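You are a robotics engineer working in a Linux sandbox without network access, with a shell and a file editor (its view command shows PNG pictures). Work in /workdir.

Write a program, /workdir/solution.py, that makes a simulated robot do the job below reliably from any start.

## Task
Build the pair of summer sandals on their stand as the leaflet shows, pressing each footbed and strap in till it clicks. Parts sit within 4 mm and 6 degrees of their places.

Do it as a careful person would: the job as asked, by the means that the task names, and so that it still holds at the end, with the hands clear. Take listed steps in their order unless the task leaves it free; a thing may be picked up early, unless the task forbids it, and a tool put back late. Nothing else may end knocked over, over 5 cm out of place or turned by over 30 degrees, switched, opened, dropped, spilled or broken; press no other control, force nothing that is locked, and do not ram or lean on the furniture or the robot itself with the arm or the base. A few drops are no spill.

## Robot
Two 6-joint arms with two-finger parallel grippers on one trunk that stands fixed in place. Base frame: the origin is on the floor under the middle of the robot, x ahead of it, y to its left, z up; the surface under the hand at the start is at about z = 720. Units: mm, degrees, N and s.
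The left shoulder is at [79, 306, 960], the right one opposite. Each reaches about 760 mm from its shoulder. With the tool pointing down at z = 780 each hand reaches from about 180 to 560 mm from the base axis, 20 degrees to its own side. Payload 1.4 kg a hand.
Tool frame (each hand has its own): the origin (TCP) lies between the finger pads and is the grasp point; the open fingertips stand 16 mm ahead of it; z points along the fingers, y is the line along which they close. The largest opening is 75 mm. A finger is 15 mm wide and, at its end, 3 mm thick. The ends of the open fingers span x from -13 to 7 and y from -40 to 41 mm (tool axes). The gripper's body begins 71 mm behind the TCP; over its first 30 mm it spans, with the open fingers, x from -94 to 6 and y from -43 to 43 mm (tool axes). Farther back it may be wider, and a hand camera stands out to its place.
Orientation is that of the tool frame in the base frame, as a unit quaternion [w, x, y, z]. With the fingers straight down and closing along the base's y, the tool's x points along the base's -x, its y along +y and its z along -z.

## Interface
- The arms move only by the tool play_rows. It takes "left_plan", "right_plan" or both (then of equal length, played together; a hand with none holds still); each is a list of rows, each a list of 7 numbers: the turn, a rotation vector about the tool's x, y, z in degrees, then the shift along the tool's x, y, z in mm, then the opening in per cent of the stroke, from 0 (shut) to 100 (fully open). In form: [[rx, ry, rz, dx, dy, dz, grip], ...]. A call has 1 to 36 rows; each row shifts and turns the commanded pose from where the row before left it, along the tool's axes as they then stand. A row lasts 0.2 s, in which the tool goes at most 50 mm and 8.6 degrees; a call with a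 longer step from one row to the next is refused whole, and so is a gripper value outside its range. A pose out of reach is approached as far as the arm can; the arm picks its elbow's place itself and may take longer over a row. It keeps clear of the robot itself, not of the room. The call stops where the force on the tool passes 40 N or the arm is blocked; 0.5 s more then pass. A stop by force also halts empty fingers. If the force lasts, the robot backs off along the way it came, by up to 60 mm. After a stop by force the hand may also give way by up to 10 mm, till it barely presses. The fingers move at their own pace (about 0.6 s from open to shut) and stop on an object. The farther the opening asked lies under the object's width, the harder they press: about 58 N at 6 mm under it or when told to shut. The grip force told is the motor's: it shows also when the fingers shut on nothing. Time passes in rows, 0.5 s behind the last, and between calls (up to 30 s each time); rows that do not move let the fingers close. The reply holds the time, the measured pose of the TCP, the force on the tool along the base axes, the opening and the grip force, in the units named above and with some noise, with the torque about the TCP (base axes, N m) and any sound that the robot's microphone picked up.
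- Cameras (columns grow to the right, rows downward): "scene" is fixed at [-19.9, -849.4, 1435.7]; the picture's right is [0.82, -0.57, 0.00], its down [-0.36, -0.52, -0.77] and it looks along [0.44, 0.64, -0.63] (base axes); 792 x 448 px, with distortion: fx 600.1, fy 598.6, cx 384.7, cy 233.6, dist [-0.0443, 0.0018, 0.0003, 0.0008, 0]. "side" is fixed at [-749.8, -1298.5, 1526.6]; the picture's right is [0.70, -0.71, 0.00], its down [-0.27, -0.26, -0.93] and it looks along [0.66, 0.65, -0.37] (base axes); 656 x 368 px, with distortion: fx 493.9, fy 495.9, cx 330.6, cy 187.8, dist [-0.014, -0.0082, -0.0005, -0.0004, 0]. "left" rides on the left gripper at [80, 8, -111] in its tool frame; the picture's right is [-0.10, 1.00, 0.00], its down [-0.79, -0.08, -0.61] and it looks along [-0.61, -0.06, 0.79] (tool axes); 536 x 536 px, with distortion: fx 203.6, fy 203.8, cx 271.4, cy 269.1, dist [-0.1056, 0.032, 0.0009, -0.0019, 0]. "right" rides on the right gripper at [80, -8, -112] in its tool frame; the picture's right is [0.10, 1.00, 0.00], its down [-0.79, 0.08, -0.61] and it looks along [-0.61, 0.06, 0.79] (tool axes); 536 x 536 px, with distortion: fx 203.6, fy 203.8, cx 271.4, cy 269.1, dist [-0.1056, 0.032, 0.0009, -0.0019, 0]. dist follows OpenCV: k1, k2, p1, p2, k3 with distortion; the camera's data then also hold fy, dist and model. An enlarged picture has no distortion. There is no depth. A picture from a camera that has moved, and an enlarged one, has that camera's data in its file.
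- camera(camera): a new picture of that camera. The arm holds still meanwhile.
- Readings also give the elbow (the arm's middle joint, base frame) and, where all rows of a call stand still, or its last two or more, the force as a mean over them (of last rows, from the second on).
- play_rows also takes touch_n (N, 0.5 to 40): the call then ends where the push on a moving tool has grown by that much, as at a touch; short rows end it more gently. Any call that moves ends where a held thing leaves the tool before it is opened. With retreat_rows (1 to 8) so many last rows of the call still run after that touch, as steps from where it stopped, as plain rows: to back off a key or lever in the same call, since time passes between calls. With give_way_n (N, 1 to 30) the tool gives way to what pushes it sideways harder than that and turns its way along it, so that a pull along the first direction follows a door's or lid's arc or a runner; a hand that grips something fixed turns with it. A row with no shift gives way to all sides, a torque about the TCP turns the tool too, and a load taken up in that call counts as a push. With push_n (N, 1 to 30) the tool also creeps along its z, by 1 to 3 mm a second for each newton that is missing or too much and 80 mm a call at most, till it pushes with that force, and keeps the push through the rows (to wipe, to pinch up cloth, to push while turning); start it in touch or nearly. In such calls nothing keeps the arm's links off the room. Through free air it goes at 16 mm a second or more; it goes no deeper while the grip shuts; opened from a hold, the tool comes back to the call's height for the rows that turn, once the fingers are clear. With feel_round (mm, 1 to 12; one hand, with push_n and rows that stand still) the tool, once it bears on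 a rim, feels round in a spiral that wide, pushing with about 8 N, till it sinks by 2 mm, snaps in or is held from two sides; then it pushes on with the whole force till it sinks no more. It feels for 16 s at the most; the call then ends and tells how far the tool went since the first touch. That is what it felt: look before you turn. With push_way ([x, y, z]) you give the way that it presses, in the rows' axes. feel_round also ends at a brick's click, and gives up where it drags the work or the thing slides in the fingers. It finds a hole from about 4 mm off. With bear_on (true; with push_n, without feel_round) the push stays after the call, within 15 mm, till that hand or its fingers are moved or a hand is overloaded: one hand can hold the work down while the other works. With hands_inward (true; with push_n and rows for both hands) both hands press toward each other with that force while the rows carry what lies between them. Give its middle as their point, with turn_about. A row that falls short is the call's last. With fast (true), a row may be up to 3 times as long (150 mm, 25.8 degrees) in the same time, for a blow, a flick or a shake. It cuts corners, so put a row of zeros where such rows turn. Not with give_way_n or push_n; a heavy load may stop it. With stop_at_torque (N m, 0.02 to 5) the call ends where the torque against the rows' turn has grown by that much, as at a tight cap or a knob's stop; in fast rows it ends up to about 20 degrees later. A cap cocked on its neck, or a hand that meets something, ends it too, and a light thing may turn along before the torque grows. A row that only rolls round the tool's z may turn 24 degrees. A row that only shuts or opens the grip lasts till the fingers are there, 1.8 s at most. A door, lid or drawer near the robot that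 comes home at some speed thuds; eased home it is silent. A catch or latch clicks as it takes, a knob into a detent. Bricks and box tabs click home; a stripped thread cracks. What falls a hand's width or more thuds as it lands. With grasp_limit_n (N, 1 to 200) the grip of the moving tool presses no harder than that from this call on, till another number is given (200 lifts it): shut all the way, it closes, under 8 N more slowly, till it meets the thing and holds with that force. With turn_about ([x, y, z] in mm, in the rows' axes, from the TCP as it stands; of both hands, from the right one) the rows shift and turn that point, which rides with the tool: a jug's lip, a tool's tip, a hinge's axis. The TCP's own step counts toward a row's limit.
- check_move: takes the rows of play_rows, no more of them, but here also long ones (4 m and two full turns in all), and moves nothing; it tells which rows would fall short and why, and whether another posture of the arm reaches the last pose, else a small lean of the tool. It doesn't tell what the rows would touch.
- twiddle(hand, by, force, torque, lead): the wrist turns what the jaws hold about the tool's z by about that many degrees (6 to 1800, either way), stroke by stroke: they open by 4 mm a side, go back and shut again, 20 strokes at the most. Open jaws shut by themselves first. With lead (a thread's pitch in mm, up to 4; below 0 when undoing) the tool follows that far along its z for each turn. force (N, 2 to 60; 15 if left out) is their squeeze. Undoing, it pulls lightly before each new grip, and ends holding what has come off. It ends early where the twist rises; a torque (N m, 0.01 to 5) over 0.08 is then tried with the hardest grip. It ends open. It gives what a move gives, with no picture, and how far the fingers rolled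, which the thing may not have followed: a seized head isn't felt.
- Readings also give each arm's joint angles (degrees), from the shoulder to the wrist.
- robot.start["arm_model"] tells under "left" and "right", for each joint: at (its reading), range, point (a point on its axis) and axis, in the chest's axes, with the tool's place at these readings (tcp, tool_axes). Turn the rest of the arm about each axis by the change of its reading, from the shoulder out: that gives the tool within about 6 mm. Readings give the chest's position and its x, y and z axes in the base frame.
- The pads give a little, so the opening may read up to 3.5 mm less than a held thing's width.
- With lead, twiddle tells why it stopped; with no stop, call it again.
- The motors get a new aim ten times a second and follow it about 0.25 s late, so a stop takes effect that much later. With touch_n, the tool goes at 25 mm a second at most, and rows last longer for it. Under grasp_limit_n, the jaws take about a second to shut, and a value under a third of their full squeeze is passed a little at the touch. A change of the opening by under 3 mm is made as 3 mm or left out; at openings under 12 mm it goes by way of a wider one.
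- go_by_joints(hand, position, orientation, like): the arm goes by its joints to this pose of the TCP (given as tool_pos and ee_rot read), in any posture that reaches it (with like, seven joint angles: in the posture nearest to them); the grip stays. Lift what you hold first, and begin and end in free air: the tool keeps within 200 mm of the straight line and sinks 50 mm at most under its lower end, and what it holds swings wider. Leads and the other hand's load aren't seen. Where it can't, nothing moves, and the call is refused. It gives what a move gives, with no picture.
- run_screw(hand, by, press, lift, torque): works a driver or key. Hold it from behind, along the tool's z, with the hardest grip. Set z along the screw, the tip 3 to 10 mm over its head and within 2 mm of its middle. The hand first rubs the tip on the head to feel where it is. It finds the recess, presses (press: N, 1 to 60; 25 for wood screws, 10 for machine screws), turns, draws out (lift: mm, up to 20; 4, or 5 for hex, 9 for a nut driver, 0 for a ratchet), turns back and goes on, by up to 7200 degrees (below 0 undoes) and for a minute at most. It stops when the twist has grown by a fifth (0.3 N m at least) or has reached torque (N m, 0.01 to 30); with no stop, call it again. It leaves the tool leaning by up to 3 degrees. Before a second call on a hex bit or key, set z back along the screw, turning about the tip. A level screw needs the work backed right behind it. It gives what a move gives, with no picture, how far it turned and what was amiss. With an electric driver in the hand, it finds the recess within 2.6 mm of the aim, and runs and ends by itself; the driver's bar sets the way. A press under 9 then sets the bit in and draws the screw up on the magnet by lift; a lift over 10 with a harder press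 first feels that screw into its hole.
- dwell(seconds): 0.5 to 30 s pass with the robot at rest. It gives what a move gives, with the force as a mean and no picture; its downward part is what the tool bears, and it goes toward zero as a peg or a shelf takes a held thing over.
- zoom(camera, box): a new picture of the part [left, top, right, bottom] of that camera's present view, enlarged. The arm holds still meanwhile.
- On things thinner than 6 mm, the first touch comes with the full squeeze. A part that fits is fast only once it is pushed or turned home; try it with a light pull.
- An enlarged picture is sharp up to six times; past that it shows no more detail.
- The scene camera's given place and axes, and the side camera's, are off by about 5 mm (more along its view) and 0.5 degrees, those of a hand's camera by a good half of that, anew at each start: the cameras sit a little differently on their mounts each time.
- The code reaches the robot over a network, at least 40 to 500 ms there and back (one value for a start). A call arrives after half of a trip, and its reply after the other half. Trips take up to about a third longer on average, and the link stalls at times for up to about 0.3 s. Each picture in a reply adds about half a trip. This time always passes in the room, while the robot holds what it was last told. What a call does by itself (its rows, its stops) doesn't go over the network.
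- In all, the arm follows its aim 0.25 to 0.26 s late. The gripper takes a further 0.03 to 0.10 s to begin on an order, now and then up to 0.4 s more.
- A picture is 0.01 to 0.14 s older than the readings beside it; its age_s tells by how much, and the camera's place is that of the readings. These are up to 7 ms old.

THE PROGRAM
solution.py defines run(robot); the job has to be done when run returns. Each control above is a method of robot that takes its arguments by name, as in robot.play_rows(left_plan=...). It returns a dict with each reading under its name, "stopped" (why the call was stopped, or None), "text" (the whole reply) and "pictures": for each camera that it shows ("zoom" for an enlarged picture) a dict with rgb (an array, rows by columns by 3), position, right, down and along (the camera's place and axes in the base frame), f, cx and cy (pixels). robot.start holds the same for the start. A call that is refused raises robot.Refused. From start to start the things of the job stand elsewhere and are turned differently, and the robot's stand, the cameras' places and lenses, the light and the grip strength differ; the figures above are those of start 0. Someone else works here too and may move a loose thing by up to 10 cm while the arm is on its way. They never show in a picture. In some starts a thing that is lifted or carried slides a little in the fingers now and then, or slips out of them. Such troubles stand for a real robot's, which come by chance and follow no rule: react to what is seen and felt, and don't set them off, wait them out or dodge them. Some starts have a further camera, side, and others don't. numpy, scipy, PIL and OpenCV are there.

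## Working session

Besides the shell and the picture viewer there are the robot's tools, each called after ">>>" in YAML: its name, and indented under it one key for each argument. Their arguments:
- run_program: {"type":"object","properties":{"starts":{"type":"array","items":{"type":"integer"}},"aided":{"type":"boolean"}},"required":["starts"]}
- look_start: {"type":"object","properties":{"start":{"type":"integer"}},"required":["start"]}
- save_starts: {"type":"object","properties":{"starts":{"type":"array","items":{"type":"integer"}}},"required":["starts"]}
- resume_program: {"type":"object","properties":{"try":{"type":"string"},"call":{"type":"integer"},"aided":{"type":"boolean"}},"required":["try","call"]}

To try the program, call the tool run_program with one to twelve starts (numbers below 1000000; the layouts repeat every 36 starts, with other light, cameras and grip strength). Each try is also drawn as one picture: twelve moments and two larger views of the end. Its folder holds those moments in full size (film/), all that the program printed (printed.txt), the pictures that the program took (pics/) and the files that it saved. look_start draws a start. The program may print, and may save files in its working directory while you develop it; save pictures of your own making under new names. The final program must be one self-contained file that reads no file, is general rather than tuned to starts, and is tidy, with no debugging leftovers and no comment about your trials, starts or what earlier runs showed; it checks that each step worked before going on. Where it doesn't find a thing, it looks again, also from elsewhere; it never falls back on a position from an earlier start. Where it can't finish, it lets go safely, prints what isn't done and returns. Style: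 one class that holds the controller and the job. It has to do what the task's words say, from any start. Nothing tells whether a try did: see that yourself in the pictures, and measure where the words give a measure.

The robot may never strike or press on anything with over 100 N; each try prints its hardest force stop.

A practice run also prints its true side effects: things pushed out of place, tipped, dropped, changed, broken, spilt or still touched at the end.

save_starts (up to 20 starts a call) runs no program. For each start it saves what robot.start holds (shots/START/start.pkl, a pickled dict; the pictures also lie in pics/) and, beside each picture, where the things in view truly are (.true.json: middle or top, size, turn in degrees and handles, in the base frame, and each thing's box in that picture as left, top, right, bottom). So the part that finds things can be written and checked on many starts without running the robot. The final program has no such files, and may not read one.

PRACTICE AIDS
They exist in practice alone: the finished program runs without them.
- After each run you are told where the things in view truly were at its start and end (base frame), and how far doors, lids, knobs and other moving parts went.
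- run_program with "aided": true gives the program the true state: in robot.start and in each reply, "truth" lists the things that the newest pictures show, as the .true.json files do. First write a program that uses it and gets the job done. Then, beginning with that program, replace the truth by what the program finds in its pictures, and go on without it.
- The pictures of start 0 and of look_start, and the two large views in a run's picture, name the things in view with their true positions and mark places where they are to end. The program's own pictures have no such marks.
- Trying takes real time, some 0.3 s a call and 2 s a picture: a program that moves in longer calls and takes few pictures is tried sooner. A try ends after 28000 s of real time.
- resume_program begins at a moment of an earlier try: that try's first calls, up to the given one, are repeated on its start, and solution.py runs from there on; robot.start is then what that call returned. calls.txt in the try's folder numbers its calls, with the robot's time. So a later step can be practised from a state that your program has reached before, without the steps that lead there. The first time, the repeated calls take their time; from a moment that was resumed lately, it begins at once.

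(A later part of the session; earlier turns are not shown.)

View /tmp/a.png

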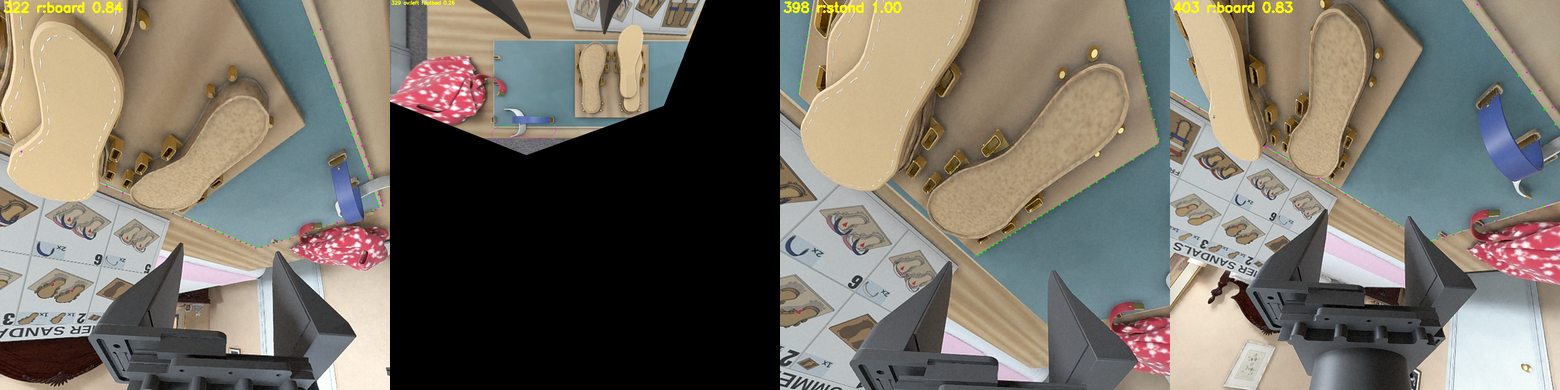

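```bash
cd /workdir; wc -l src/*.py; ls dev | head -100
```

```text
  191 src/a_geometry.py
  227 src/b_shapes.py
  259 src/c_vision.py
  369 src/d_control.py
  230 src/e_seeing.py
  171 src/f_plan.py
  311 src/g_job.py
 1758 total
G7.pkl
T72.npy
Vprint.npy
Vprint2.npy
__pycache__
body.py
body2.py
body3.py
body4.py
body5.py
body5b.py
body6.py
body7.py
build.sh
bund.py
cap.py
ck.py
crop.py
det1.py
det2.py
det2s.py
det3.py
drift.py
dv.py
exp.py
exp_ov.py
fit0.py
fits.pkl
fr.py
fr2.py
hooks.py
hooks_old.py
kin.py
lg.py
m1.py
m2.py
m3.py
m4.py
m5.py
m6.py
m7.py
mon.sh
mont.py
mv.py
off.py
ov.py
p1.py
p2.py
p3.py
p4.py
p5.py
p6.py
p7.py
pal.py
pl.py
plat.pkl
q1.py
q2.py
r1.py
rw.py
sf1.py
sf2.py
sf3.py
sf4.py
shapefit.py
sol.py
st.py
sub.py
t1.py
th.py
views.pkl
vis0.py
```

```bash
cd /workdir; cat src/g_job.py
```

```text
    # ------------------------------------------------------------------------- handling

    def grip(self, arm, part, held):
        """Goes to a part, looks at it closely and grips it."""
        def tool(distance):
            return self.where(part) @ at(*(held.away * distance)) @ held.T
        self.park(self.other(arm))
        self.travel(arm, tool(HOVER), STROKE if self.can_open(arm, tool(HOVER)) else held.opening)
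        self.doubt(part, (1, 1, 1, 1, 1, 1))
        part.sure = False
        if not self.look(arm, part):
            raise RuntimeError(f"the {part.name} isn't where it was")
        if not self.can_take(arm, part, self.where(part), held, self.scene([part]), -0.8):
            raise RuntimeError(f"there is no room for the fingers at the {part.name}")
        arm.grip = 100 * held.opening / STROKE
        self.slide(arm, tool(22))
        self.settle(arm, tool(22), 1.5, 3)
        if self.slide(arm, tool(1), 6, touch_n=8) and apart(self.tool(arm), tool(0))[1] > 4:
            self.distrust(arm)
            raise RuntimeError(f"the fingers met something on their way to the {part.name}")
        self.settle(arm, tool(0), 1.3, 3)
        slip = numbers(inv(tool(0)) @ self.tool(arm)) * (0, 1, 0, 1, 0, 1)
        self.set_opening(arm, 0)
        if not max(held.width - 4.5, 1.2) < arm.opening < held.width + 3.5:
            self.set_opening(arm, held.opening)
            raise RuntimeError(f"the fingers missed the {part.name}")
        arm.load, arm.held, part.sure = part, held, True
        self.assume(part, inv(held.square @ step(slip)), (1.5, 1.5, 1.5, 1, 0.7, 1), arm)

    def take(self, arm, part, held):
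        self.grip(arm, part, held)
        self.withdraw(arm, (0, 0, 40), 6)
        self.doubt(part, 0.5 * SLIDE)
        self.look(arm, part)

    def straighten(self, arm, platform, held, seat):
        """Slides a platform that lies a little off its place onto it."""
        self.grip(arm, platform, held)
        self.inspect(self.other(arm), platform)
        for _ in range(3):
            self.watch([self.other(arm), arm], platform, self.stand, 0.3)
            if self.misses(platform, seat)[0] < 1.2:
                break
            self.settle(arm, self.where(self.stand) @ seat.T @ at(z=1) @ inv(self.where(platform)) @ self.tool(arm), 0.8, 2)
        self.release(arm, np.array([0, 0, 1]), held.opening)
        self.recheck([self.other(arm), arm], platform)

    def watch(self, eyes, part, base, slide):
        """Looks with these arms at a held part and at what it goes into."""
        self.doubt(part, slide * SLIDE)
        if not any([self.look(eye, base) for eye in eyes]):
            self.stand.sure = base.sure = False
            raise RuntimeError(f"the {base.name} isn't where it was")
        if not any([self.look(eye, part) for eye in eyes]):
            raise RuntimeError(f"can't see how the {part.name} sits in the fingers")

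    def put(self, arm, goal):
        """Brings the held part down to its goal, with the other hand's camera on a seat, and lets go."""
        part, seat = arm.load, goal.seat
        base, eyes = (seat.parent, [arm, self.other(arm)]) if seat else (self.board, [arm])
        within = inv(self.where(base)) @ goal.T

        def tool(rise):
            return at(z=rise) @ self.where(base) @ within @ inv(self.where(part)) @ self.tool(arm)
        self.park(self.other(arm))
        self.travel(arm, tool(goal.rise + 20))
        self.doubt(part, SLIDE)
        self.look(arm, part)
        if seat:
            self.look(arm, self.stand)
            self.inspect(eyes[1], part)
            self.watch(eyes, part, base, 0)
        T, held, scene = self.where(base) @ within, self.hold_in(arm), self.scene(self.bunch(part))
        if not self.can_leave(arm, T, held, scene, -2):
            raise RuntimeError(f"the {part.name} can't be put down as it is held")
        wider = max(extra for extra in (0, 6, 12) if not extra or self.can_leave(arm, T, held, scene, 1, extra))
        for attempt in range(5):
            self.slide(arm, tool(goal.rise))
            self.settle(arm, tool(goal.rise))
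            if seat:
                self.watch(eyes, part, base, 0.3)
                self.settle(arm, tool(goal.rise))
            if not self.slide(arm, tool(-3), 3, touch_n=8):
                self.settle(arm, tool(-1.5), 2)
            if not seat:
                break
            if base is not self.stand:
                self.doubt(base, SHIFT)
            self.watch(eyes, part, base, 0.5)
            if self.has_clicked(seat) or self.is_in(part, seat, goal.height + 2.5 + attempt):
                break
        else:
            raise RuntimeError(f"the {part.name} doesn't go in")
        self.release(arm, way_out(T, held), held.opening + wider)
        if not seat:
            self.assume(part, self.where(base) @ within, (2, 2, 2, 2, 2, 1.5))
        elif base is self.stand:
            self.assume(part, seat.T, (2, 2, 1, 1.5, 1.5, 2), base)
        else:
            self.assume(part, seat.T @ at(z=2), (2, 2, 1, 1, 1, 2), base)
            self.recheck(eyes, base)
        part.sure = any([self.look(eye, part) for eye in eyes])

    def recheck(self, eyes, platform):
        """Looks whether a platform that has been worked on still lies where it did."""
        self.doubt(platform, SHIFT)
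        for eye in eyes:
            self.look(eye, self.stand)
        platform.sure = any([self.look(eye, platform) for eye in eyes])

    def release(self, arm, away, opening):
        """Lets go of the load and takes the hand clear of it."""
        part, arm.load = arm.load, None
        self.assume(part, self.where(part), JUMP / 2)
        part.sure = False
        if arm.force[2] > BEARING:
            self.relax(arm)
        self.set_opening(arm, opening)
        self.withdraw(arm, CLEAR * away, 6)
        self.withdraw(arm, (0, 0, 30))
        if self.can_open(arm, self.tool(arm)):
            self.set_opening(arm, STROKE)

    def has_clicked(self, seat):
        return seat.parent is not self.stand and self.clicks > seat.clicks

    def misses(self, part, seat):
        """How far a part is beside and above its seat."""
        T, marks = inv(self.where(seat.parent) @ seat.T) @ self.where(part), np.array([(0, -110, 0), (-40, 70, 0), (40, 70, 0)])
        if part.strap:
            T, marks = T @ turned(z=180 * (T[0, 0] < 0)), np.array([(end * part.strap.half, 0, -TANG) for end in (1, -1)])
        inner = marks * (0.3 if part.kind == "platform" else 1)
        above = np.abs(apply(T, marks)[:, 2] - marks[:, 2]).max() if T[2, 2] > 0.9 else np.inf
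        return norm((apply(T, inner) - inner)[:, :2], axis=1).max(), above

    def is_in(self, part, seat, height=np.inf):
        """Whether a part is so far into its seat that it needs pressing at most, and no higher than height."""
        return all(self.misses(part, seat) < np.minimum(SEAT_PLAY[part.kind], (np.inf, height)))

    def press(self, part, spot, platform):
        """Presses straight down on a spot of a part with the shut fingertips. Tells whether it clicked."""
        spot, scene, options = apply(self.where(part), spot), self.scene([part], keep_out=True), []
        for arm, yaw, lean in product(self.arms, range(-80, 81, 20), range(-10, 51, 10)):
            T = tip_at(turned(z=yaw) @ turned(y=180 - lean), spot, (0, 0, -1))
            room = self.solve(arm, at(z=[25, 0]) @ T, 0)[1].min()
            if room > 3:
                options.append((40 / room + (lean / 20) ** 2 + apart(self.tool(arm), T)[1] / 300, arm, T))
        for _, arm, T in sorted(options, key=lambda option: option[0]):
            if self.is_free(arm, at(z=[25, -7]) @ T, 0, scene, 1):
                break
        else:
            raise RuntimeError(f"no hand gets at the {part.name}")
        T = inv(self.where(part)) @ T
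        self.park(self.other(arm))
        above = at(z=30) @ self.where(part) @ T
        self.travel(arm, above, STROKE if self.can_open(arm, above) else 0)
        self.look(arm, self.stand)
        self.look(arm, part)
        T, clicks, arm.grip = self.where(part) @ T, self.clicks, 0
        self.slide(arm, at(z=8) @ T, 4)
        self.settle(arm, at(z=8) @ T, 2, 3)
        self.slide(arm, T, 4)
        q = joints(arm.hand, arm.command)[0]
        heights = links(arm.hand, q + 0.01 * np.eye(7, 6, -1))[-1][:, 2] @ (0, 0, 15.5, 1)
        give = (heights[0] - heights[1:]) / np.radians(0.01) / 1000 / JOINT_STIFFNESS
        for force in range(8, 50, 5):
            # Each soft joint is aimed past the spot by what it gives, so that the push goes straight down.
            stopped = self.play(arm, links(arm.hand, q + np.outer((force - 2.5, force, force), give))[-1])
            if stopped or self.clicks > clicks or arm.force[2] > 33 or norm((self.tool(arm) - T)[:2, 3]) > 9:
                break
        self.play(arm, links(arm.hand, q + np.outer((0.5 * force, 0), give))[-1])
        self.slide(arm, at(z=30) @ T)
        if self.can_open(arm, self.tool(arm)):
            self.set_opening(arm, STROKE)
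        self.recheck([arm], platform)
        return self.clicks > clicks

    def back_off(self):
        """Takes the hands off whatever they are at."""
        for arm in self.arms:
            with suppress(*self.troubles):
                self.relax(arm)
                tool = self.tool(arm)
                if self.room_for(arm, tool, arm.opening, self.scene(self.bunch(arm.load)), enough=20) < 20:
                    if arm.load is None:
                        self.withdraw(arm, -30 * tool[:3, 2])
                    self.withdraw(arm, (0, 0, 35))

    # ------------------------------------------------------------------------- the job

    def has_shifted(self, platform):
        """Whether a platform has left its place on the stand. If it seems so, two more looks decide."""
        if not self.is_in(platform, platform.seat):
            platform.sure = False
            self.locate(platform)
        return not self.is_in(platform, platform.seat)

    def keep_order(self):
        """Makes sure of all things in doubt, and moves a shifted platform toward its place. Tells whether all was well."""
        for thing in self.things:
            if not thing.sure:
                self.locate(thing)
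        hands_free = all(arm.load is None for arm in self.arms)
        for platform in [thing for thing in self.things if thing.kind == "platform" and thing.seat]:
            if self.holder_of(platform) or hands_free and self.has_shifted(platform):
                self.move(platform, platform.seat)
                return False
        return True

    def advance(self, part, seat):
        """Does the next thing toward getting a part into its seat. Tells whether it is there."""
        if self.has_clicked(seat) and not self.holder_of(part) and part.seat is None:
            self.assume(part, seat.T, [0.3] * 6, seat.parent)
            part.sure, part.seat = True, seat
        if not self.keep_order():
            return False
        if part.seat is seat:
            seat.done = True
        elif self.holder_of(part) or not self.is_in(part, seat) or part.presses == 3:
            self.move(part, seat)
        elif part.kind == "platform":
            self.assume(part, inv(self.where(self.stand)) @ self.where(part), (0.2, 0.2, 0.5, 1, 1, 0.3), self.stand)
            part.seat = seat
        else:
            part.presses += 1
            spot = (0, 0, part.strap.rise + STRAP_WALL / 2) if part.strap else (0, (-20, 50, -70)[part.presses - 1], FOOTBED_TOP)
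            if not self.press(part, spot, seat.parent):
                part.sure = False
                raise RuntimeError(f"the {part.name} didn't click")
        return seat.done

    def move(self, part, seat):
        """Takes a part up or puts it down, as the cheapest way into its seat asks; failing that, to any other place."""
        in_hand = self.holder_of(part)
        move = self.plan(part, seat) or self.plan_rest(part)
        if move is None:
            part.sure, self.clutter = bool(in_hand), []
            raise RuntimeError(f"no way to bring the {part.name} to its place")
        if in_hand:
            part.presses = 0
            self.put(move.arm, move.goal)
            return
        move.held.cost += 2
        if part.kind == "platform" and move.goal.seat and np.all(np.less(self.misses(part, seat), (8, 3))):
            self.straighten(move.arm, part, move.held, seat)
        else:
            self.take(move.arm, part, move.held)

    def set_down(self):
        """Lays whatever is held on a free place."""
        for arm in self.arms:
            move = self.plan_rest(arm.load) if arm.load is not None else None
            if move:
                self.put(arm, move.goal)

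    def persist(self, action, *arguments):
        """Repeats an action till it reports success, and goes on from what is seen whenever something goes wrong."""
        failures = 0
        for _ in range(50):
            try:
                if action(*arguments):
                    return
            except self.troubles as trouble:
                print(f"Trying again: {trouble}")
                failures += 1
                self.back_off()
                if failures == 20:
                    break
                if failures % 4 == 3:
                    with suppress(*self.troubles):
                        self.set_down()
        raise RuntimeError("too many tries have failed")

    def withdraw_hands(self):
        """Lays down what is held and parks the arms."""
        for _ in range(4):
            self.back_off()
            try:
                self.set_down()
                for arm in self.arms:
                    if arm.load is not None:
                        self.slide(arm, at(z=TABLE_Z - self.tool(arm)[2, 3]) @ self.tool(arm), 4, touch_n=5)
                        self.release(arm, -self.tool(arm)[:3, 2], arm.held.opening)
                    self.park(arm)
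                return
            except self.troubles as trouble:
                print(f"Withdrawing: {trouble}")

    def build(self):
        checked = False
        try:
            self.persist(self.survey)
            for seats in self.steps:
                while not all(seat.done for seat in seats):
                    part, seat = self.choose([seat for seat in seats if not seat.done])
                    seat.clicks = self.clicks
                    self.persist(self.advance, part, seat)
            for thing in self.things:
                thing.sure = thing.kind != "platform"
            self.persist(self.keep_order)
            checked = True
        except (LookupError, *self.troubles) as trouble:
            print(f"Stopping: {trouble}")
        self.withdraw_hands()
        missing = [f"{seat.name} ({seat.side} sandal)" for seats in self.steps for seat in seats if not seat.done]
        print("Both sandals are built." if checked else "Not done: " + ", ".join(missing + ["the last check"]))


def run(robot):
    SandalBuilder(robot).build()
```

```bash
cd /workdir; cat src/e_seeing.py src/f_plan.py
```

```text
    # ------------------------------------------------------------------------- seeing

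    def enlarged(self, arm, box):
        return self.heard(self.robot.zoom(camera=arm.hand, box=[int(v) for v in box]))["pictures"]["zoom"]

    def zoom(self, arm, points, margin):
        """An enlarged picture of points, given in the camera's frame; None if they are out of its view."""
        lens, size = arm.lens, np.array(arm.lens["rgb"].shape[1::-1])
        points = points[points[:, 2] > 0.45 * norm(points, axis=1)]
        if len(points) < 2:
            return None
        uv = cv2.projectPoints(points, np.zeros(3), np.zeros(3), lens_matrix(lens), np.array(lens["dist"], float))[0][:, 0]
        border = margin * lens["f"] / np.median(points[:, 2])
        low, high = np.maximum(uv.min(0) - border, 0.08 * size), np.minimum(uv.max(0) + border, size * (0.92, 0.7))
        if (high - low).min() < 8:
            return None
        return picture(self.enlarged(arm, (*low, *high)))

    def look(self, arm, thing):
        """Finds a thing's pose in a picture from where the arm stands. Takes in a good fit and tells its quality, else 0."""
        def predict(state):
            return inv(self.camera(arm, state)) @ self.where(thing, state)
        guess, spread = predict(self.state), 2.5 * self.spread_of(predict) + np.diag([0.3] * 3 + [0.5] * 3) ** 2
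        pic = self.zoom(arm, apply(guess, thing.shape.points), 10 + 1.5 * np.sqrt(np.diag(spread)[3:].max()))
        if pic is None:
            return 0
        around = join([self.scene([thing], [self.other(arm)]), placed(gripper_shape(arm.opening), self.tool(arm))])
        around = placed(around, inv(self.camera(arm)))
        result = fit(pic, thing.shape, guess, spread, around, self.rng)
        if result.count and result.quality < 0.7 and thing is not self.board:
            moved = fit(pic, thing.shape, guess, spread + np.diag(JUMP ** 2), around, self.rng)
            if moved.quality > max(result.quality + 0.15, 0.52) and moved.count > max(0.8 * result.count, 25):
                self.doubt(thing, JUMP)
                result = moved
        if result.quality < GOOD_FIT[thing.kind]:
            return 0
        self.absorb(predict, result)
        return result.quality * min(1, result.count / 40) ** 0.3

    def look_at_fingers(self, arm):
        """Finds how the camera sits on the hand."""
        def predict(state):
            return inv(arm.mount @ step(state[..., arm.slot][..., MOUNT]))
        shape, guess = gripper_shape(arm.opening, 1.5), predict(self.state)
        pic = self.zoom(arm, apply(guess, shape.points), 10)
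        result = fit(pic, shape, guess, 1.5 * self.spread_of(predict) + 0.01 * np.eye(6), NOTHING, self.rng)
        if result.quality >= GOOD_FIT["fingers"]:
            self.absorb(predict, result)
        return result.quality >= GOOD_FIT["fingers"]

    def viewpoints(self, arm, target, distances, steepness=0.35, ahead=10, haste=0.7, count=2500):
        """Free tool poses in reach whose camera has the target in view; with haste the near ones tend to come first."""
        azimuth, height = self.rng.uniform(0, 2 * np.pi, count), self.rng.uniform(steepness, 1, count)
        sight = -np.c_[np.sqrt(1 - height ** 2)[:, None] * np.c_[np.cos(azimuth), np.sin(azimuth)], height]
        aside = unit(np.cross(sight, self.rng.normal(size=(count, 3))))
        tools = np.tile(np.eye(4), (count, 1, 1))
        tools[:, :3, :3] = np.stack([np.cross(aside, sight), aside, sight], -1)
        tools = tools @ turned(self.rng.uniform(-15, 15, count), ahead + self.rng.uniform(-5, 5, count))
        tools[:, :3, 3] = target - sight * self.rng.uniform(*distances, (count, 1)) - tools[:, :3, :3] @ arm.mount[:3, 3]
        q, room = self.solve(arm, tools, STROKE)
        efforts = norm((q - arm.q) * (1, 1, 1, 0.7, 0.7, 0.5), axis=1)
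        usable = np.nonzero((room > 10) & (np.abs(q[:, 4] - 90) < 55) & (tools[:, 0, 3] > 200))[0]
        scene, other = self.scene(keep_out=True), self.limbs(self.other(arm))
        if not all(self.known(thing) for thing in self.things):
            scene = join([scene, block(450, 0, [(TABLE_Z, 300, 700), (TABLE_Z + 105, 300, 700)], OTHER)])
        for k in usable[np.argsort((efforts ** haste * self.rng.uniform(0.3, 1, count))[usable])][:150]:
            if all(self.room_for(arm, tools[k], STROKE, shape, enough=gap) >= gap for shape, gap in ((scene, 35), (other, 65))):
                yield tools[k], haste * efforts[k]

    def inspect(self, arm, thing, distances=(200, 320), choices=10, haste=1):
        """Goes to where a look at the thing promises to tell most, and looks."""
        def predict(state):
            return self.where(thing, state)
        T, spread = predict(self.state), self.spread_of(predict)
        around = self.scene([thing], [self.other(arm)])
        rated = []
        for tool, effort in self.viewpoints(arm, apply(T, thing.shape.points).mean(0), distances, haste=haste):
            camera = tool @ arm.mount
            Z, hiding = inv(camera) @ T, join([around, placed(gripper_shape(STROKE), tool)])
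            edges = visible_edges(WIDE, thing.shape, Z, placed(hiding, inv(camera)))
            normals = crossways(apply(Z, edges.points), edges.tangents @ Z[:3, :3].T)
            moves = (pixels(WIDE, apply(Z @ step(1e-3 * np.eye(7, 6, -1)), edges.points)) * normals).sum(-1)
            slopes = (moves[1:] - moves[0]) / 1e-3
            left = np.trace(inv(inv(spread + np.eye(6)) + (slopes * edges.weights) @ slopes.T / 10))
            sight = unit(camera[:3, 3] - T[:3, 3])
            stale = sum(max(0, sight @ other - 0.8) * 10 for other in thing.sights[-4:])
            rated.append((np.log(left) + effort / 150 + stale, tool, sight))
            if len(rated) == choices:
                break
        for _, tool, sight in sorted(rated, key=lambda entry: entry[0]):
            if self.route(arm, tool) is not None:
                thing.sights.append(sight)
                self.travel(arm, tool, STROKE)
                if thing is not self.stand and apart(T, self.where(self.stand))[1] < 200:
                    self.look(arm, self.stand)
                return self.look(arm, thing)
        return 0

    def free_arm(self, y):
        """The empty hand that is nearer to a place; the other one makes way."""
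        arm = max((arm for arm in self.arms if arm.load is None), key=lambda arm: SIDE[arm.hand] * y)
        self.park(self.other(arm))
        return arm

    def confirm(self, thing):
        """Checks and refines a thing's pose by looks from two sides."""
        arm, looks = self.free_arm(self.where(thing)[1, 3]), []
        while len(looks) < 4 and looks.count(0) < 2 and not thing.sure:
            looks.append(self.inspect(arm, thing, (240, 350)))
            gap = 0 if thing is self.stand else clearance(self.scene([thing]), apply(self.where(thing), thing.shape.points))
            best = sorted([0, *looks])[-2:]
            thing.sure = all(best) and np.mean(best) > GOOD_FIT[thing.kind] + 0.12 and abs(gap) < 8
        if not thing.sure:
            self.forget(thing)
        elif self.known(self.board):
            self.look(arm, self.board)

    # ------------------------------------------------------------------------- searching

    def overview(self, arm, spot):
        """Goes over a spot and takes a view of the table from straight above, one pixel to the millimetre."""
        for tool, _ in self.viewpoints(arm, np.r_[spot, FELT_Z], (380, 450), 0.87, 15):
            if tool[2, 3] > FELT_Z + 190 and abs(tool[1, 1]) > 0.85 and self.route(arm, tool) is not None:
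                break
        else:
            return None
        self.travel(arm, tool, STROKE)
        camera = self.camera(arm)
        above = at(*camera[:3, 3]) @ turned(z=-90) @ turned(x=180)
        mosaic = {"rgb": np.zeros(MAP_SIZE + (3,), np.uint8), "f": camera[2, 3] - FELT_Z,
                  "cx": MAP_CORNER[1] - camera[1, 3], "cy": MAP_CORNER[0] - camera[0, 3]}
        for left in (0.08, 0.36, 0.64):
            for top in (0.04, 0.32):
                tile = self.enlarged(arm, np.array([left, top, left + 0.29, top + 0.29]) * len(arm.lens["rgb"]))
                warp = lens_matrix(mosaic) @ (inv(above) @ camera)[:3, :3] @ inv(lens_matrix(tile))
                cv2.warpPerspective(cv2.GaussianBlur(tile["rgb"], (0, 0), 0.8), warp, MAP_SIZE[::-1], mosaic["rgb"],
                                    borderMode=cv2.BORDER_TRANSPARENT)
        view = Record(**vars(picture(mosaic)), camera=above, arm=arm)
        view.seen &= ~covered(view, placed(gripper_shape(arm.opening), self.tool(arm)).corners[1:], 21)
        view.cloth = patches(view, RED, 19, 41)
        return view

    def overviews(self, near, spread):
        """Views from above, each of the place where a thing that hasn't been seen yet most likely is."""
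        odds = bump(near, spread) * (np.abs(MAP_PLACES - (440, 0)) < (250, 660)).all(2)
        for _ in range(20):
            spot = MAP_PLACES[np.unravel_index(cv2.blur(odds, (351, 251)).argmax(), MAP_SIZE)]
            odds *= 1 - 0.6 * bump(spot, 130)
            view = self.overview(self.free_arm(spot[1]), np.clip(spot, (300, -520), (530, 520)))
            if view is not None:
                odds[view.seen] *= 0.15
                yield view

    def recognise(self, view, thing, anyhow):
        """Looks for a lost thing in a view from above; with anyhow, also tilted and on top of others."""
        region, attitudes, floors = ~view.cloth, thing.attitudes, thing.floors
        if self.known(self.board):
            x, y = np.moveaxis((MAP_PLACES - self.where(self.board)[:2, 3]) @ self.where(self.board)[:2, :2], 2, 0)
            region &= (y > -205) & (y < np.where(np.abs(x) < 300, 190, 320))
        twins = [other for other in self.things if self.known(other) and (
            other.material == thing.material or not anyhow and (thing.kind, other.kind) == ("footbed", "platform"))]
        for twin in twins:
            region &= ~covered(view, placed(twin.shape, self.where(twin)).corners, 15)
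        if anyhow and thing is not self.stand:
            turns = Rotation.random(10, self.rng).as_rotvec(degrees=True) if thing.strap else self.rng.normal(0, 8, (3, 3))
            attitudes, floors = attitudes + [resting(thing.shape, T) for T in pose(turns)], floors + (FELT_Z + 40,)
        whole = Record(**{**vars(thing), "shape": self.assembly(thing)})
        around, least, best = placed(self.scene(), inv(view.camera)), SURE_FIT[thing.kind], None
        for T in proposals(view, whole, attitudes, floors, region, self.rng):
            axes = np.kron(np.eye(2), T[:3, :3])
            spread = axes.T @ np.diag(thing.wobble * (1.2, 1.2, 0.7, 0.8, 0.8, 2)) ** 2 @ axes
            result = fit(view, whole.shape, inv(view.camera) @ T, spread, around, self.rng)
            T, shown = view.camera @ result.Z, lookup(view.seen, pixels(view, apply(result.Z, thing.shape.points))).mean()
            quality = result.quality * min(1, result.count / 60) ** 0.3
            if quality > least and shown > 0.75 and all(apart(T, self.where(twin))[1] > 25 for twin in twins):
                least, best = quality, T
        if best is not None and thing is self.stand:
            sight = best[:3, 3] - view.camera[:3, 3]
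            place = view.camera[:3, 3] + sight * (FELT_Z - view.camera[2, 3]) / sight[2]
            self.assume(thing, at(*place) @ turned(z=np.degrees(np.arctan2(*best[1::-1, 0]))), (0.1, 0.1, 5, 25, 25, 0.2))
            self.look(view.arm, thing)
        elif best is not None:
            self.assume(thing, best, np.r_[thing.wobble[:3] * (1, 1, 0.7), [9 if anyhow else 6] * 3])
        return best is not None

    def find(self, things, views, patience):
        """Goes through views from above till these things are found; after so many views, in odd poses too."""
        for count, view in enumerate(views):
            seen = [thing for thing in things
                    if not thing.sure and (self.known(thing) or self.recognise(view, thing, count >= patience))]
            view.slopes.clear()
            for thing in seen:
                self.confirm(thing)
            if all(thing.sure for thing in things):
                return
        raise LookupError("can't find the " + ", ".join(thing.name for thing in things if not thing.sure))

    def locate(self, thing):
        """Makes sure of a thing that is in doubt: near its last place first, then farther round it."""
        if self.known(thing):
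            self.doubt(thing, 0.5 * JUMP * ((0, 0, 1, 1, 1, 0) if thing is self.stand else 1))
            self.confirm(thing)
        if not thing.sure:
            self.find([thing], chain(self.overviews(thing.near, 90), self.overviews(thing.near, 250)), 1)

    def survey(self):
        """Finds the stand, learns the arms' errors on it, then finds the board, the clutter and the parts."""
        for arm in self.arms:
            if not any(self.look_at_fingers(arm) for _ in range(4)):
                raise RuntimeError(f"the {arm.hand} camera doesn't see its fingers")
        self.locate(self.stand)
        for arm in self.arms:
            self.park(self.other(arm))
            looks = (self.inspect(arm, self.stand, (300, 420), 4, 0.2) for _ in range(10))
            if len(list(islice(filter(None, looks), 4))) < 4:
                raise RuntimeError(f"the {arm.hand} camera doesn't see the stand")
        search = chain.from_iterable(self.overviews(self.where(self.stand)[:2, 3], (190, 600)) for _ in range(2))
        views = list(islice(search, 5))
        votes = sum(view.seen * (patches(view, FELT, 5, 15) - 0.25) for view in views)
        self.assume(self.board, felt_pose(votes), (0.1, 0.1, 1.5, 7, 7, 0.3))
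        self.board.sure = True
        cloth = sum(view.seen * (view.cloth - 0.5) for view in views) > 0
        count, labels, sizes, _ = cv2.connectedComponentsWithStats(cloth.astype(np.uint8))
        self.clutter = [heap_shape(MAP_PLACES[labels == k]) for k in range(1, count) if sizes[k, 4] > 5000]
        self.surveyed = np.any([view.seen for view in views], 0) & ~cloth
        kinds = ("platform",), ("footbed", "strap")
        for wanted, all_views in zip(kinds, tee(chain(views, search))):
            self.find([thing for thing in self.things if thing.kind in wanted], all_views, 8)
        return True

    # ------------------------------------------------------------------------- planning

    def ways_in(self, part, seat):
        """Poses in which a part may be let go in its seat, each with the rise to come down from."""
        T = self.where(seat.parent) @ seat.T
        if part.kind == "platform":
            return [Record(T=T, rise=14, height=0, cost=0, seat=seat)]
        if part.kind == "footbed":
            return [Record(T=T @ at(z=3.5), rise=6, height=2, cost=0, seat=seat)]
        return [Record(T=T @ at(z=height - TANG) @ turned(x=tilt) @ turned(z=yaw) @ at(z=TANG),
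                       rise=SOCKET_TOP - SOCKET_FLOOR + 4 - height, height=height, cost=height / 4 + abs(tilt) / 3, seat=seat)
                for height, lean in ((2, 0), (6, 0), (9, 0), (9, 4), (10, 8)) for tilt in {lean, -lean} for yaw in (0, 180)]

    def height_maps(self, scene, firm):
        """From above: the greatest height near each place, and the least height of firm materials there."""
        heights, floors = np.zeros((2, *MAP_SIZE), np.float32)
        tops = scene.corners[..., 2].max(1)
        for k in np.argsort(tops):
            outline = cv2.convexHull((MAP_CORNER - scene.corners[k, :, :2])[:, ::-1].astype(np.int32))
            cv2.fillConvexPoly(heights, outline, tops[k])
            cv2.fillConvexPoly(floors, outline, tops[k] * (scene.materials[k] in firm))
        heights[~self.surveyed] = np.inf
        return cv2.dilate(heights, disc(17)), cv2.erode(floors, disc(5))

    def rest_places(self, part, scene, tilt=0):
        """Poses in which a part would lie flat and free, or topple from a tilt. A sole needs a floor under its middle."""
        attitude = part.attitudes[0]
        if part.strap:
            top = self.tool(part.holder) @ at(z=-100) if self.holder_of(part) else at(z=100) @ self.where(part)
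            attitude = resting(part.shape, turned(x=90 + tilt) @ turned(z=180 * ((inv(self.where(part)) @ top)[1, 3] < 0)))
        highest, lowest = self.height_maps(scene, (FELT, TABLE, WOOD, PRINT, part.material))
        rng = np.random.default_rng(0)
        x, y, yaws = rng.uniform((-600, -150, 0), (600, 150, 360), (80000, 3)).T
        poses = self.where(self.board) @ at(x, y) @ turned(z=yaws) @ attitude
        outline = part.shape.points[rng.permutation(len(part.shape.points))[:80]]
        floors = lookup(lowest, (MAP_CORNER - poses[:, :2, 3])[:, ::-1])
        free = np.nonzero((floors > 0) & (np.abs(poses[:, 1, 3]) < 600))[0]

        def under(heights, point):
            return lookup(heights, (MAP_CORNER - poses[free, :2] @ np.r_[point, 1])[:, ::-1]) - floors[free]
        for point in np.concatenate([outline * (narrowed, 1, 1) for narrowed in (1, 0.6, 0.2)]):
            free = free[under(highest, point) < 4.5]
        for point in outline * (1 if part.strap else (0.75, 0.28, 1)):
            free = free[under(lowest, point) > -4.5]
        cells = np.round(np.c_[x / 30, y / 30, yaws / 10][free])
        free = np.sort(free[np.unique(cells, axis=0, return_index=True)[1]])[:500]
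        overhangs = np.mean([under(lowest, point) < -4.5 for point in outline], 0)
        lifts = floors[free] + np.max([under(highest, point) for point in outline], 0) - self.where(self.board)[2, 3]
        return [Record(T=at(z=lift) @ T, rise=10, cost=abs(lift) / 6 + 12 * overhang, seat=None)
                for T, lift, overhang in zip(poses[free], lifts, overhangs)]

    def reach_costs(self, arm, part, places, holds, least=3):
        """For each place of a part and each hold, how awkward it is for the arm there and a little above."""
        tools = places[:, None] @ np.array([held.T for held in holds])
        body = np.array([(x, y, -71, 1) for x in (-94, 6) for y in (-43, 43)])
        floors = apply(places, part.shape.centres)[..., 2].min(1) - 25
        usable = ((tools[:, :, 2] @ body.T).min(2) > floors[:, None]) & (joints(arm.hand, tools)[1] > -3)
        room = np.zeros(usable.shape)
        openings = np.broadcast_to([held.opening for held in holds], usable.shape)[usable]
        room[usable] = np.minimum(*(self.solve(arm, at(z=rise) @ tools[usable], openings)[1] for rise in (0, 35)))
        return np.where(room > least, 25 / np.maximum(room, 1), np.inf)

    def is_free(self, arm, tools, opening, scene, margin):
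        return (self.solve(arm, tools, opening)[1].min() > 2 + margin
                and all(self.room_for(arm, T, opening, scene, enough=3) > margin for T in tools))

    def can_open(self, arm, tool):
        return self.is_free(arm, tool[None], STROKE, self.scene(), 2.5)

    def can_take(self, arm, part, T, held, scene, margin):
        """Whether the open hand gets to a part at T with this hold."""
        tools = T @ at(*np.outer(held.away, (0, 12, 25, HOVER))) @ held.T
        return (self.is_free(arm, tools, held.opening, scene, margin)
                and self.is_free(arm, tools[:3], held.opening, placed(self.assembly(part), T), margin - 0.2))

    def can_leave(self, arm, T, held, scene, margin, wider=0):
        """Whether the hand can bring a part down to T, open, draw back and rise."""
        away = way_out(T, held)
        shifts = np.array([(0, 0, 35), (0, 0, 15), (0, 0, 0), 15 * away, CLEAR * away, CLEAR * away + (0, 0, 30)])
        return self.is_free(arm, at(*shifts.T) @ T @ held.T, held.opening + wider, scene, margin)

    def holder_of(self, part):
        return next((arm for arm in self.arms if arm.load is part), None)

    def hold_in(self, arm):
        """The arm's hold on its load as it has turned out."""
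        return Record(**{**vars(arm.held), "T": inv(self.where(arm.load)) @ self.tool(arm)})

    def plan(self, part, seat):
        """The first move of the cheapest way to bring a part into a seat."""
        scene, goals = self.scene(self.bunch(part), keep_out=True), self.ways_in(part, seat)
        move = self.cheapest_way(part, part.holds, [], goals, scene)
        if move is None or move.cost > 2 * MOVE_COST + 6:
            move = self.cheapest_way(part, part.holds, self.rest_places(part, scene), goals, scene)
        return move

    def plan_rest(self, part):
        """A move that brings a part to any free place, with any hold that gets at it, in need a tight one."""
        scene, T, holds = self.scene(self.bunch(part), keep_out=True), self.where(part), part.holds + part.spare_holds
        costs = np.min([self.reach_costs(arm, part, T[None], holds)[0] for arm in self.arms], 0) + [held.cost for held in holds]
        holds = [holds[k] for k in np.argsort(costs) if np.isfinite(costs[k])]
        for margin in (ROOMY, -0.5):
            free = (held for held in holds if any(self.can_take(arm, part, T, held, scene, margin) for arm in self.arms))
            free = part.holds if self.holder_of(part) else list(islice(free, 60))
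            for tilt in (0, 30, -30, 50, -50)[:5 if part.strap else 1] if free else ():
                move = self.cheapest_way(part, free, [], self.rest_places(part, scene, tilt), scene, margin)
                if move:
                    return move
        return None

    def cheapest_way(self, part, holds, rests, goals, scene, margin=ROOMY):
        """Searches ways of up to three moves by reach alone, and strikes out what collides till a way holds."""
        places = [Record(T=self.where(part), cost=np.inf)] + rests + goals
        poses, is_goal = np.array([place.T for place in places]), np.arange(len(places)) > len(rests)
        grips = [(arm, held) for arm in self.arms for held in holds]
        reach = [self.reach_costs(arm, part, poses, holds) for arm in self.arms]
        holder = self.holder_of(part)
        if holder:
            grips.append((holder, self.hold_in(holder)))
            reach.append(self.reach_costs(holder, part, poses, [grips[-1][1]], 1))
        takes = np.hstack(reach) + [held.cost for _, held in grips]
        puts = np.hstack(reach) + [[place.cost] for place in places]
        if holder:
            takes[0], takes[:, -1], takes[0, -1] = np.inf, np.inf, 0

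        @lru_cache(None)
        def works(taking, place, grip):
            arm, held = grips[grip]
            if holder and grip == len(grips) - 1:
                return taking or self.can_leave(arm, poses[place], held, scene, -1)
            if taking:
                return self.can_take(arm, part, poses[place], held, scene, margin)
            return self.can_leave(arm, poses[place], held, scene, margin - 0.2)

        while True:
            to_go, layers = np.where(is_goal, 0, np.inf), []
            for _ in range(3 if rests else 1):
                after = puts + to_go[:, None]
                total = takes + after.min(0) + MOVE_COST
                to_go = np.where(is_goal, 0, total.min(1))
                layers.append((total.argmin(1), after.argmin(0)))
            if np.isinf(to_go[0]):
                return None
            place, checks = 0, []
            for grip_at, place_for in reversed(layers):
                if not is_goal[place]:
                    checks += [(True, place, grip_at[place]), (False, place_for[grip_at[place]], grip_at[place])]
                    place = place_for[grip_at[place]]
            failed = [check for check in checks if not works(*check)]
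            for taking, place, grip in failed:
                (takes if taking else puts)[place, grip] = np.inf
            if not failed:
                arm, held = grips[checks[0][2]]
                return Record(cost=to_go[0], arm=arm, held=held, goal=places[checks[1][1]])

    def choose(self, seats):
        """Shares the loose parts out among the open seats of a step, and gives the pair to begin with."""
        parts = [part for part in self.things if part.seat is None and any(part.name == seat.name for seat in seats)]
        if len(seats) == 1:
            return parts[0], seats[0]
        costs, blocked = np.full((len(parts), len(seats)), np.inf), 1000
        for (i, part), (j, seat) in product(enumerate(parts), enumerate(seats)):
            if part.name == seat.name:
                move = self.plan(part, seat) if self.known(part) and self.known(seat.parent) else None
                costs[i, j] = move.cost if move else blocked
        pairs = min((list(enumerate(order)) for order in permutations(range(len(seats)))),
                    key=lambda pairs: sum(costs[pair] for pair in pairs))
        # The awkward part goes first, while there is most room, unless it can't be had yet.
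        i, j = max(pairs, key=lambda pair: (costs[pair] < blocked, costs[pair]))
        return parts[i], seats[j]
```

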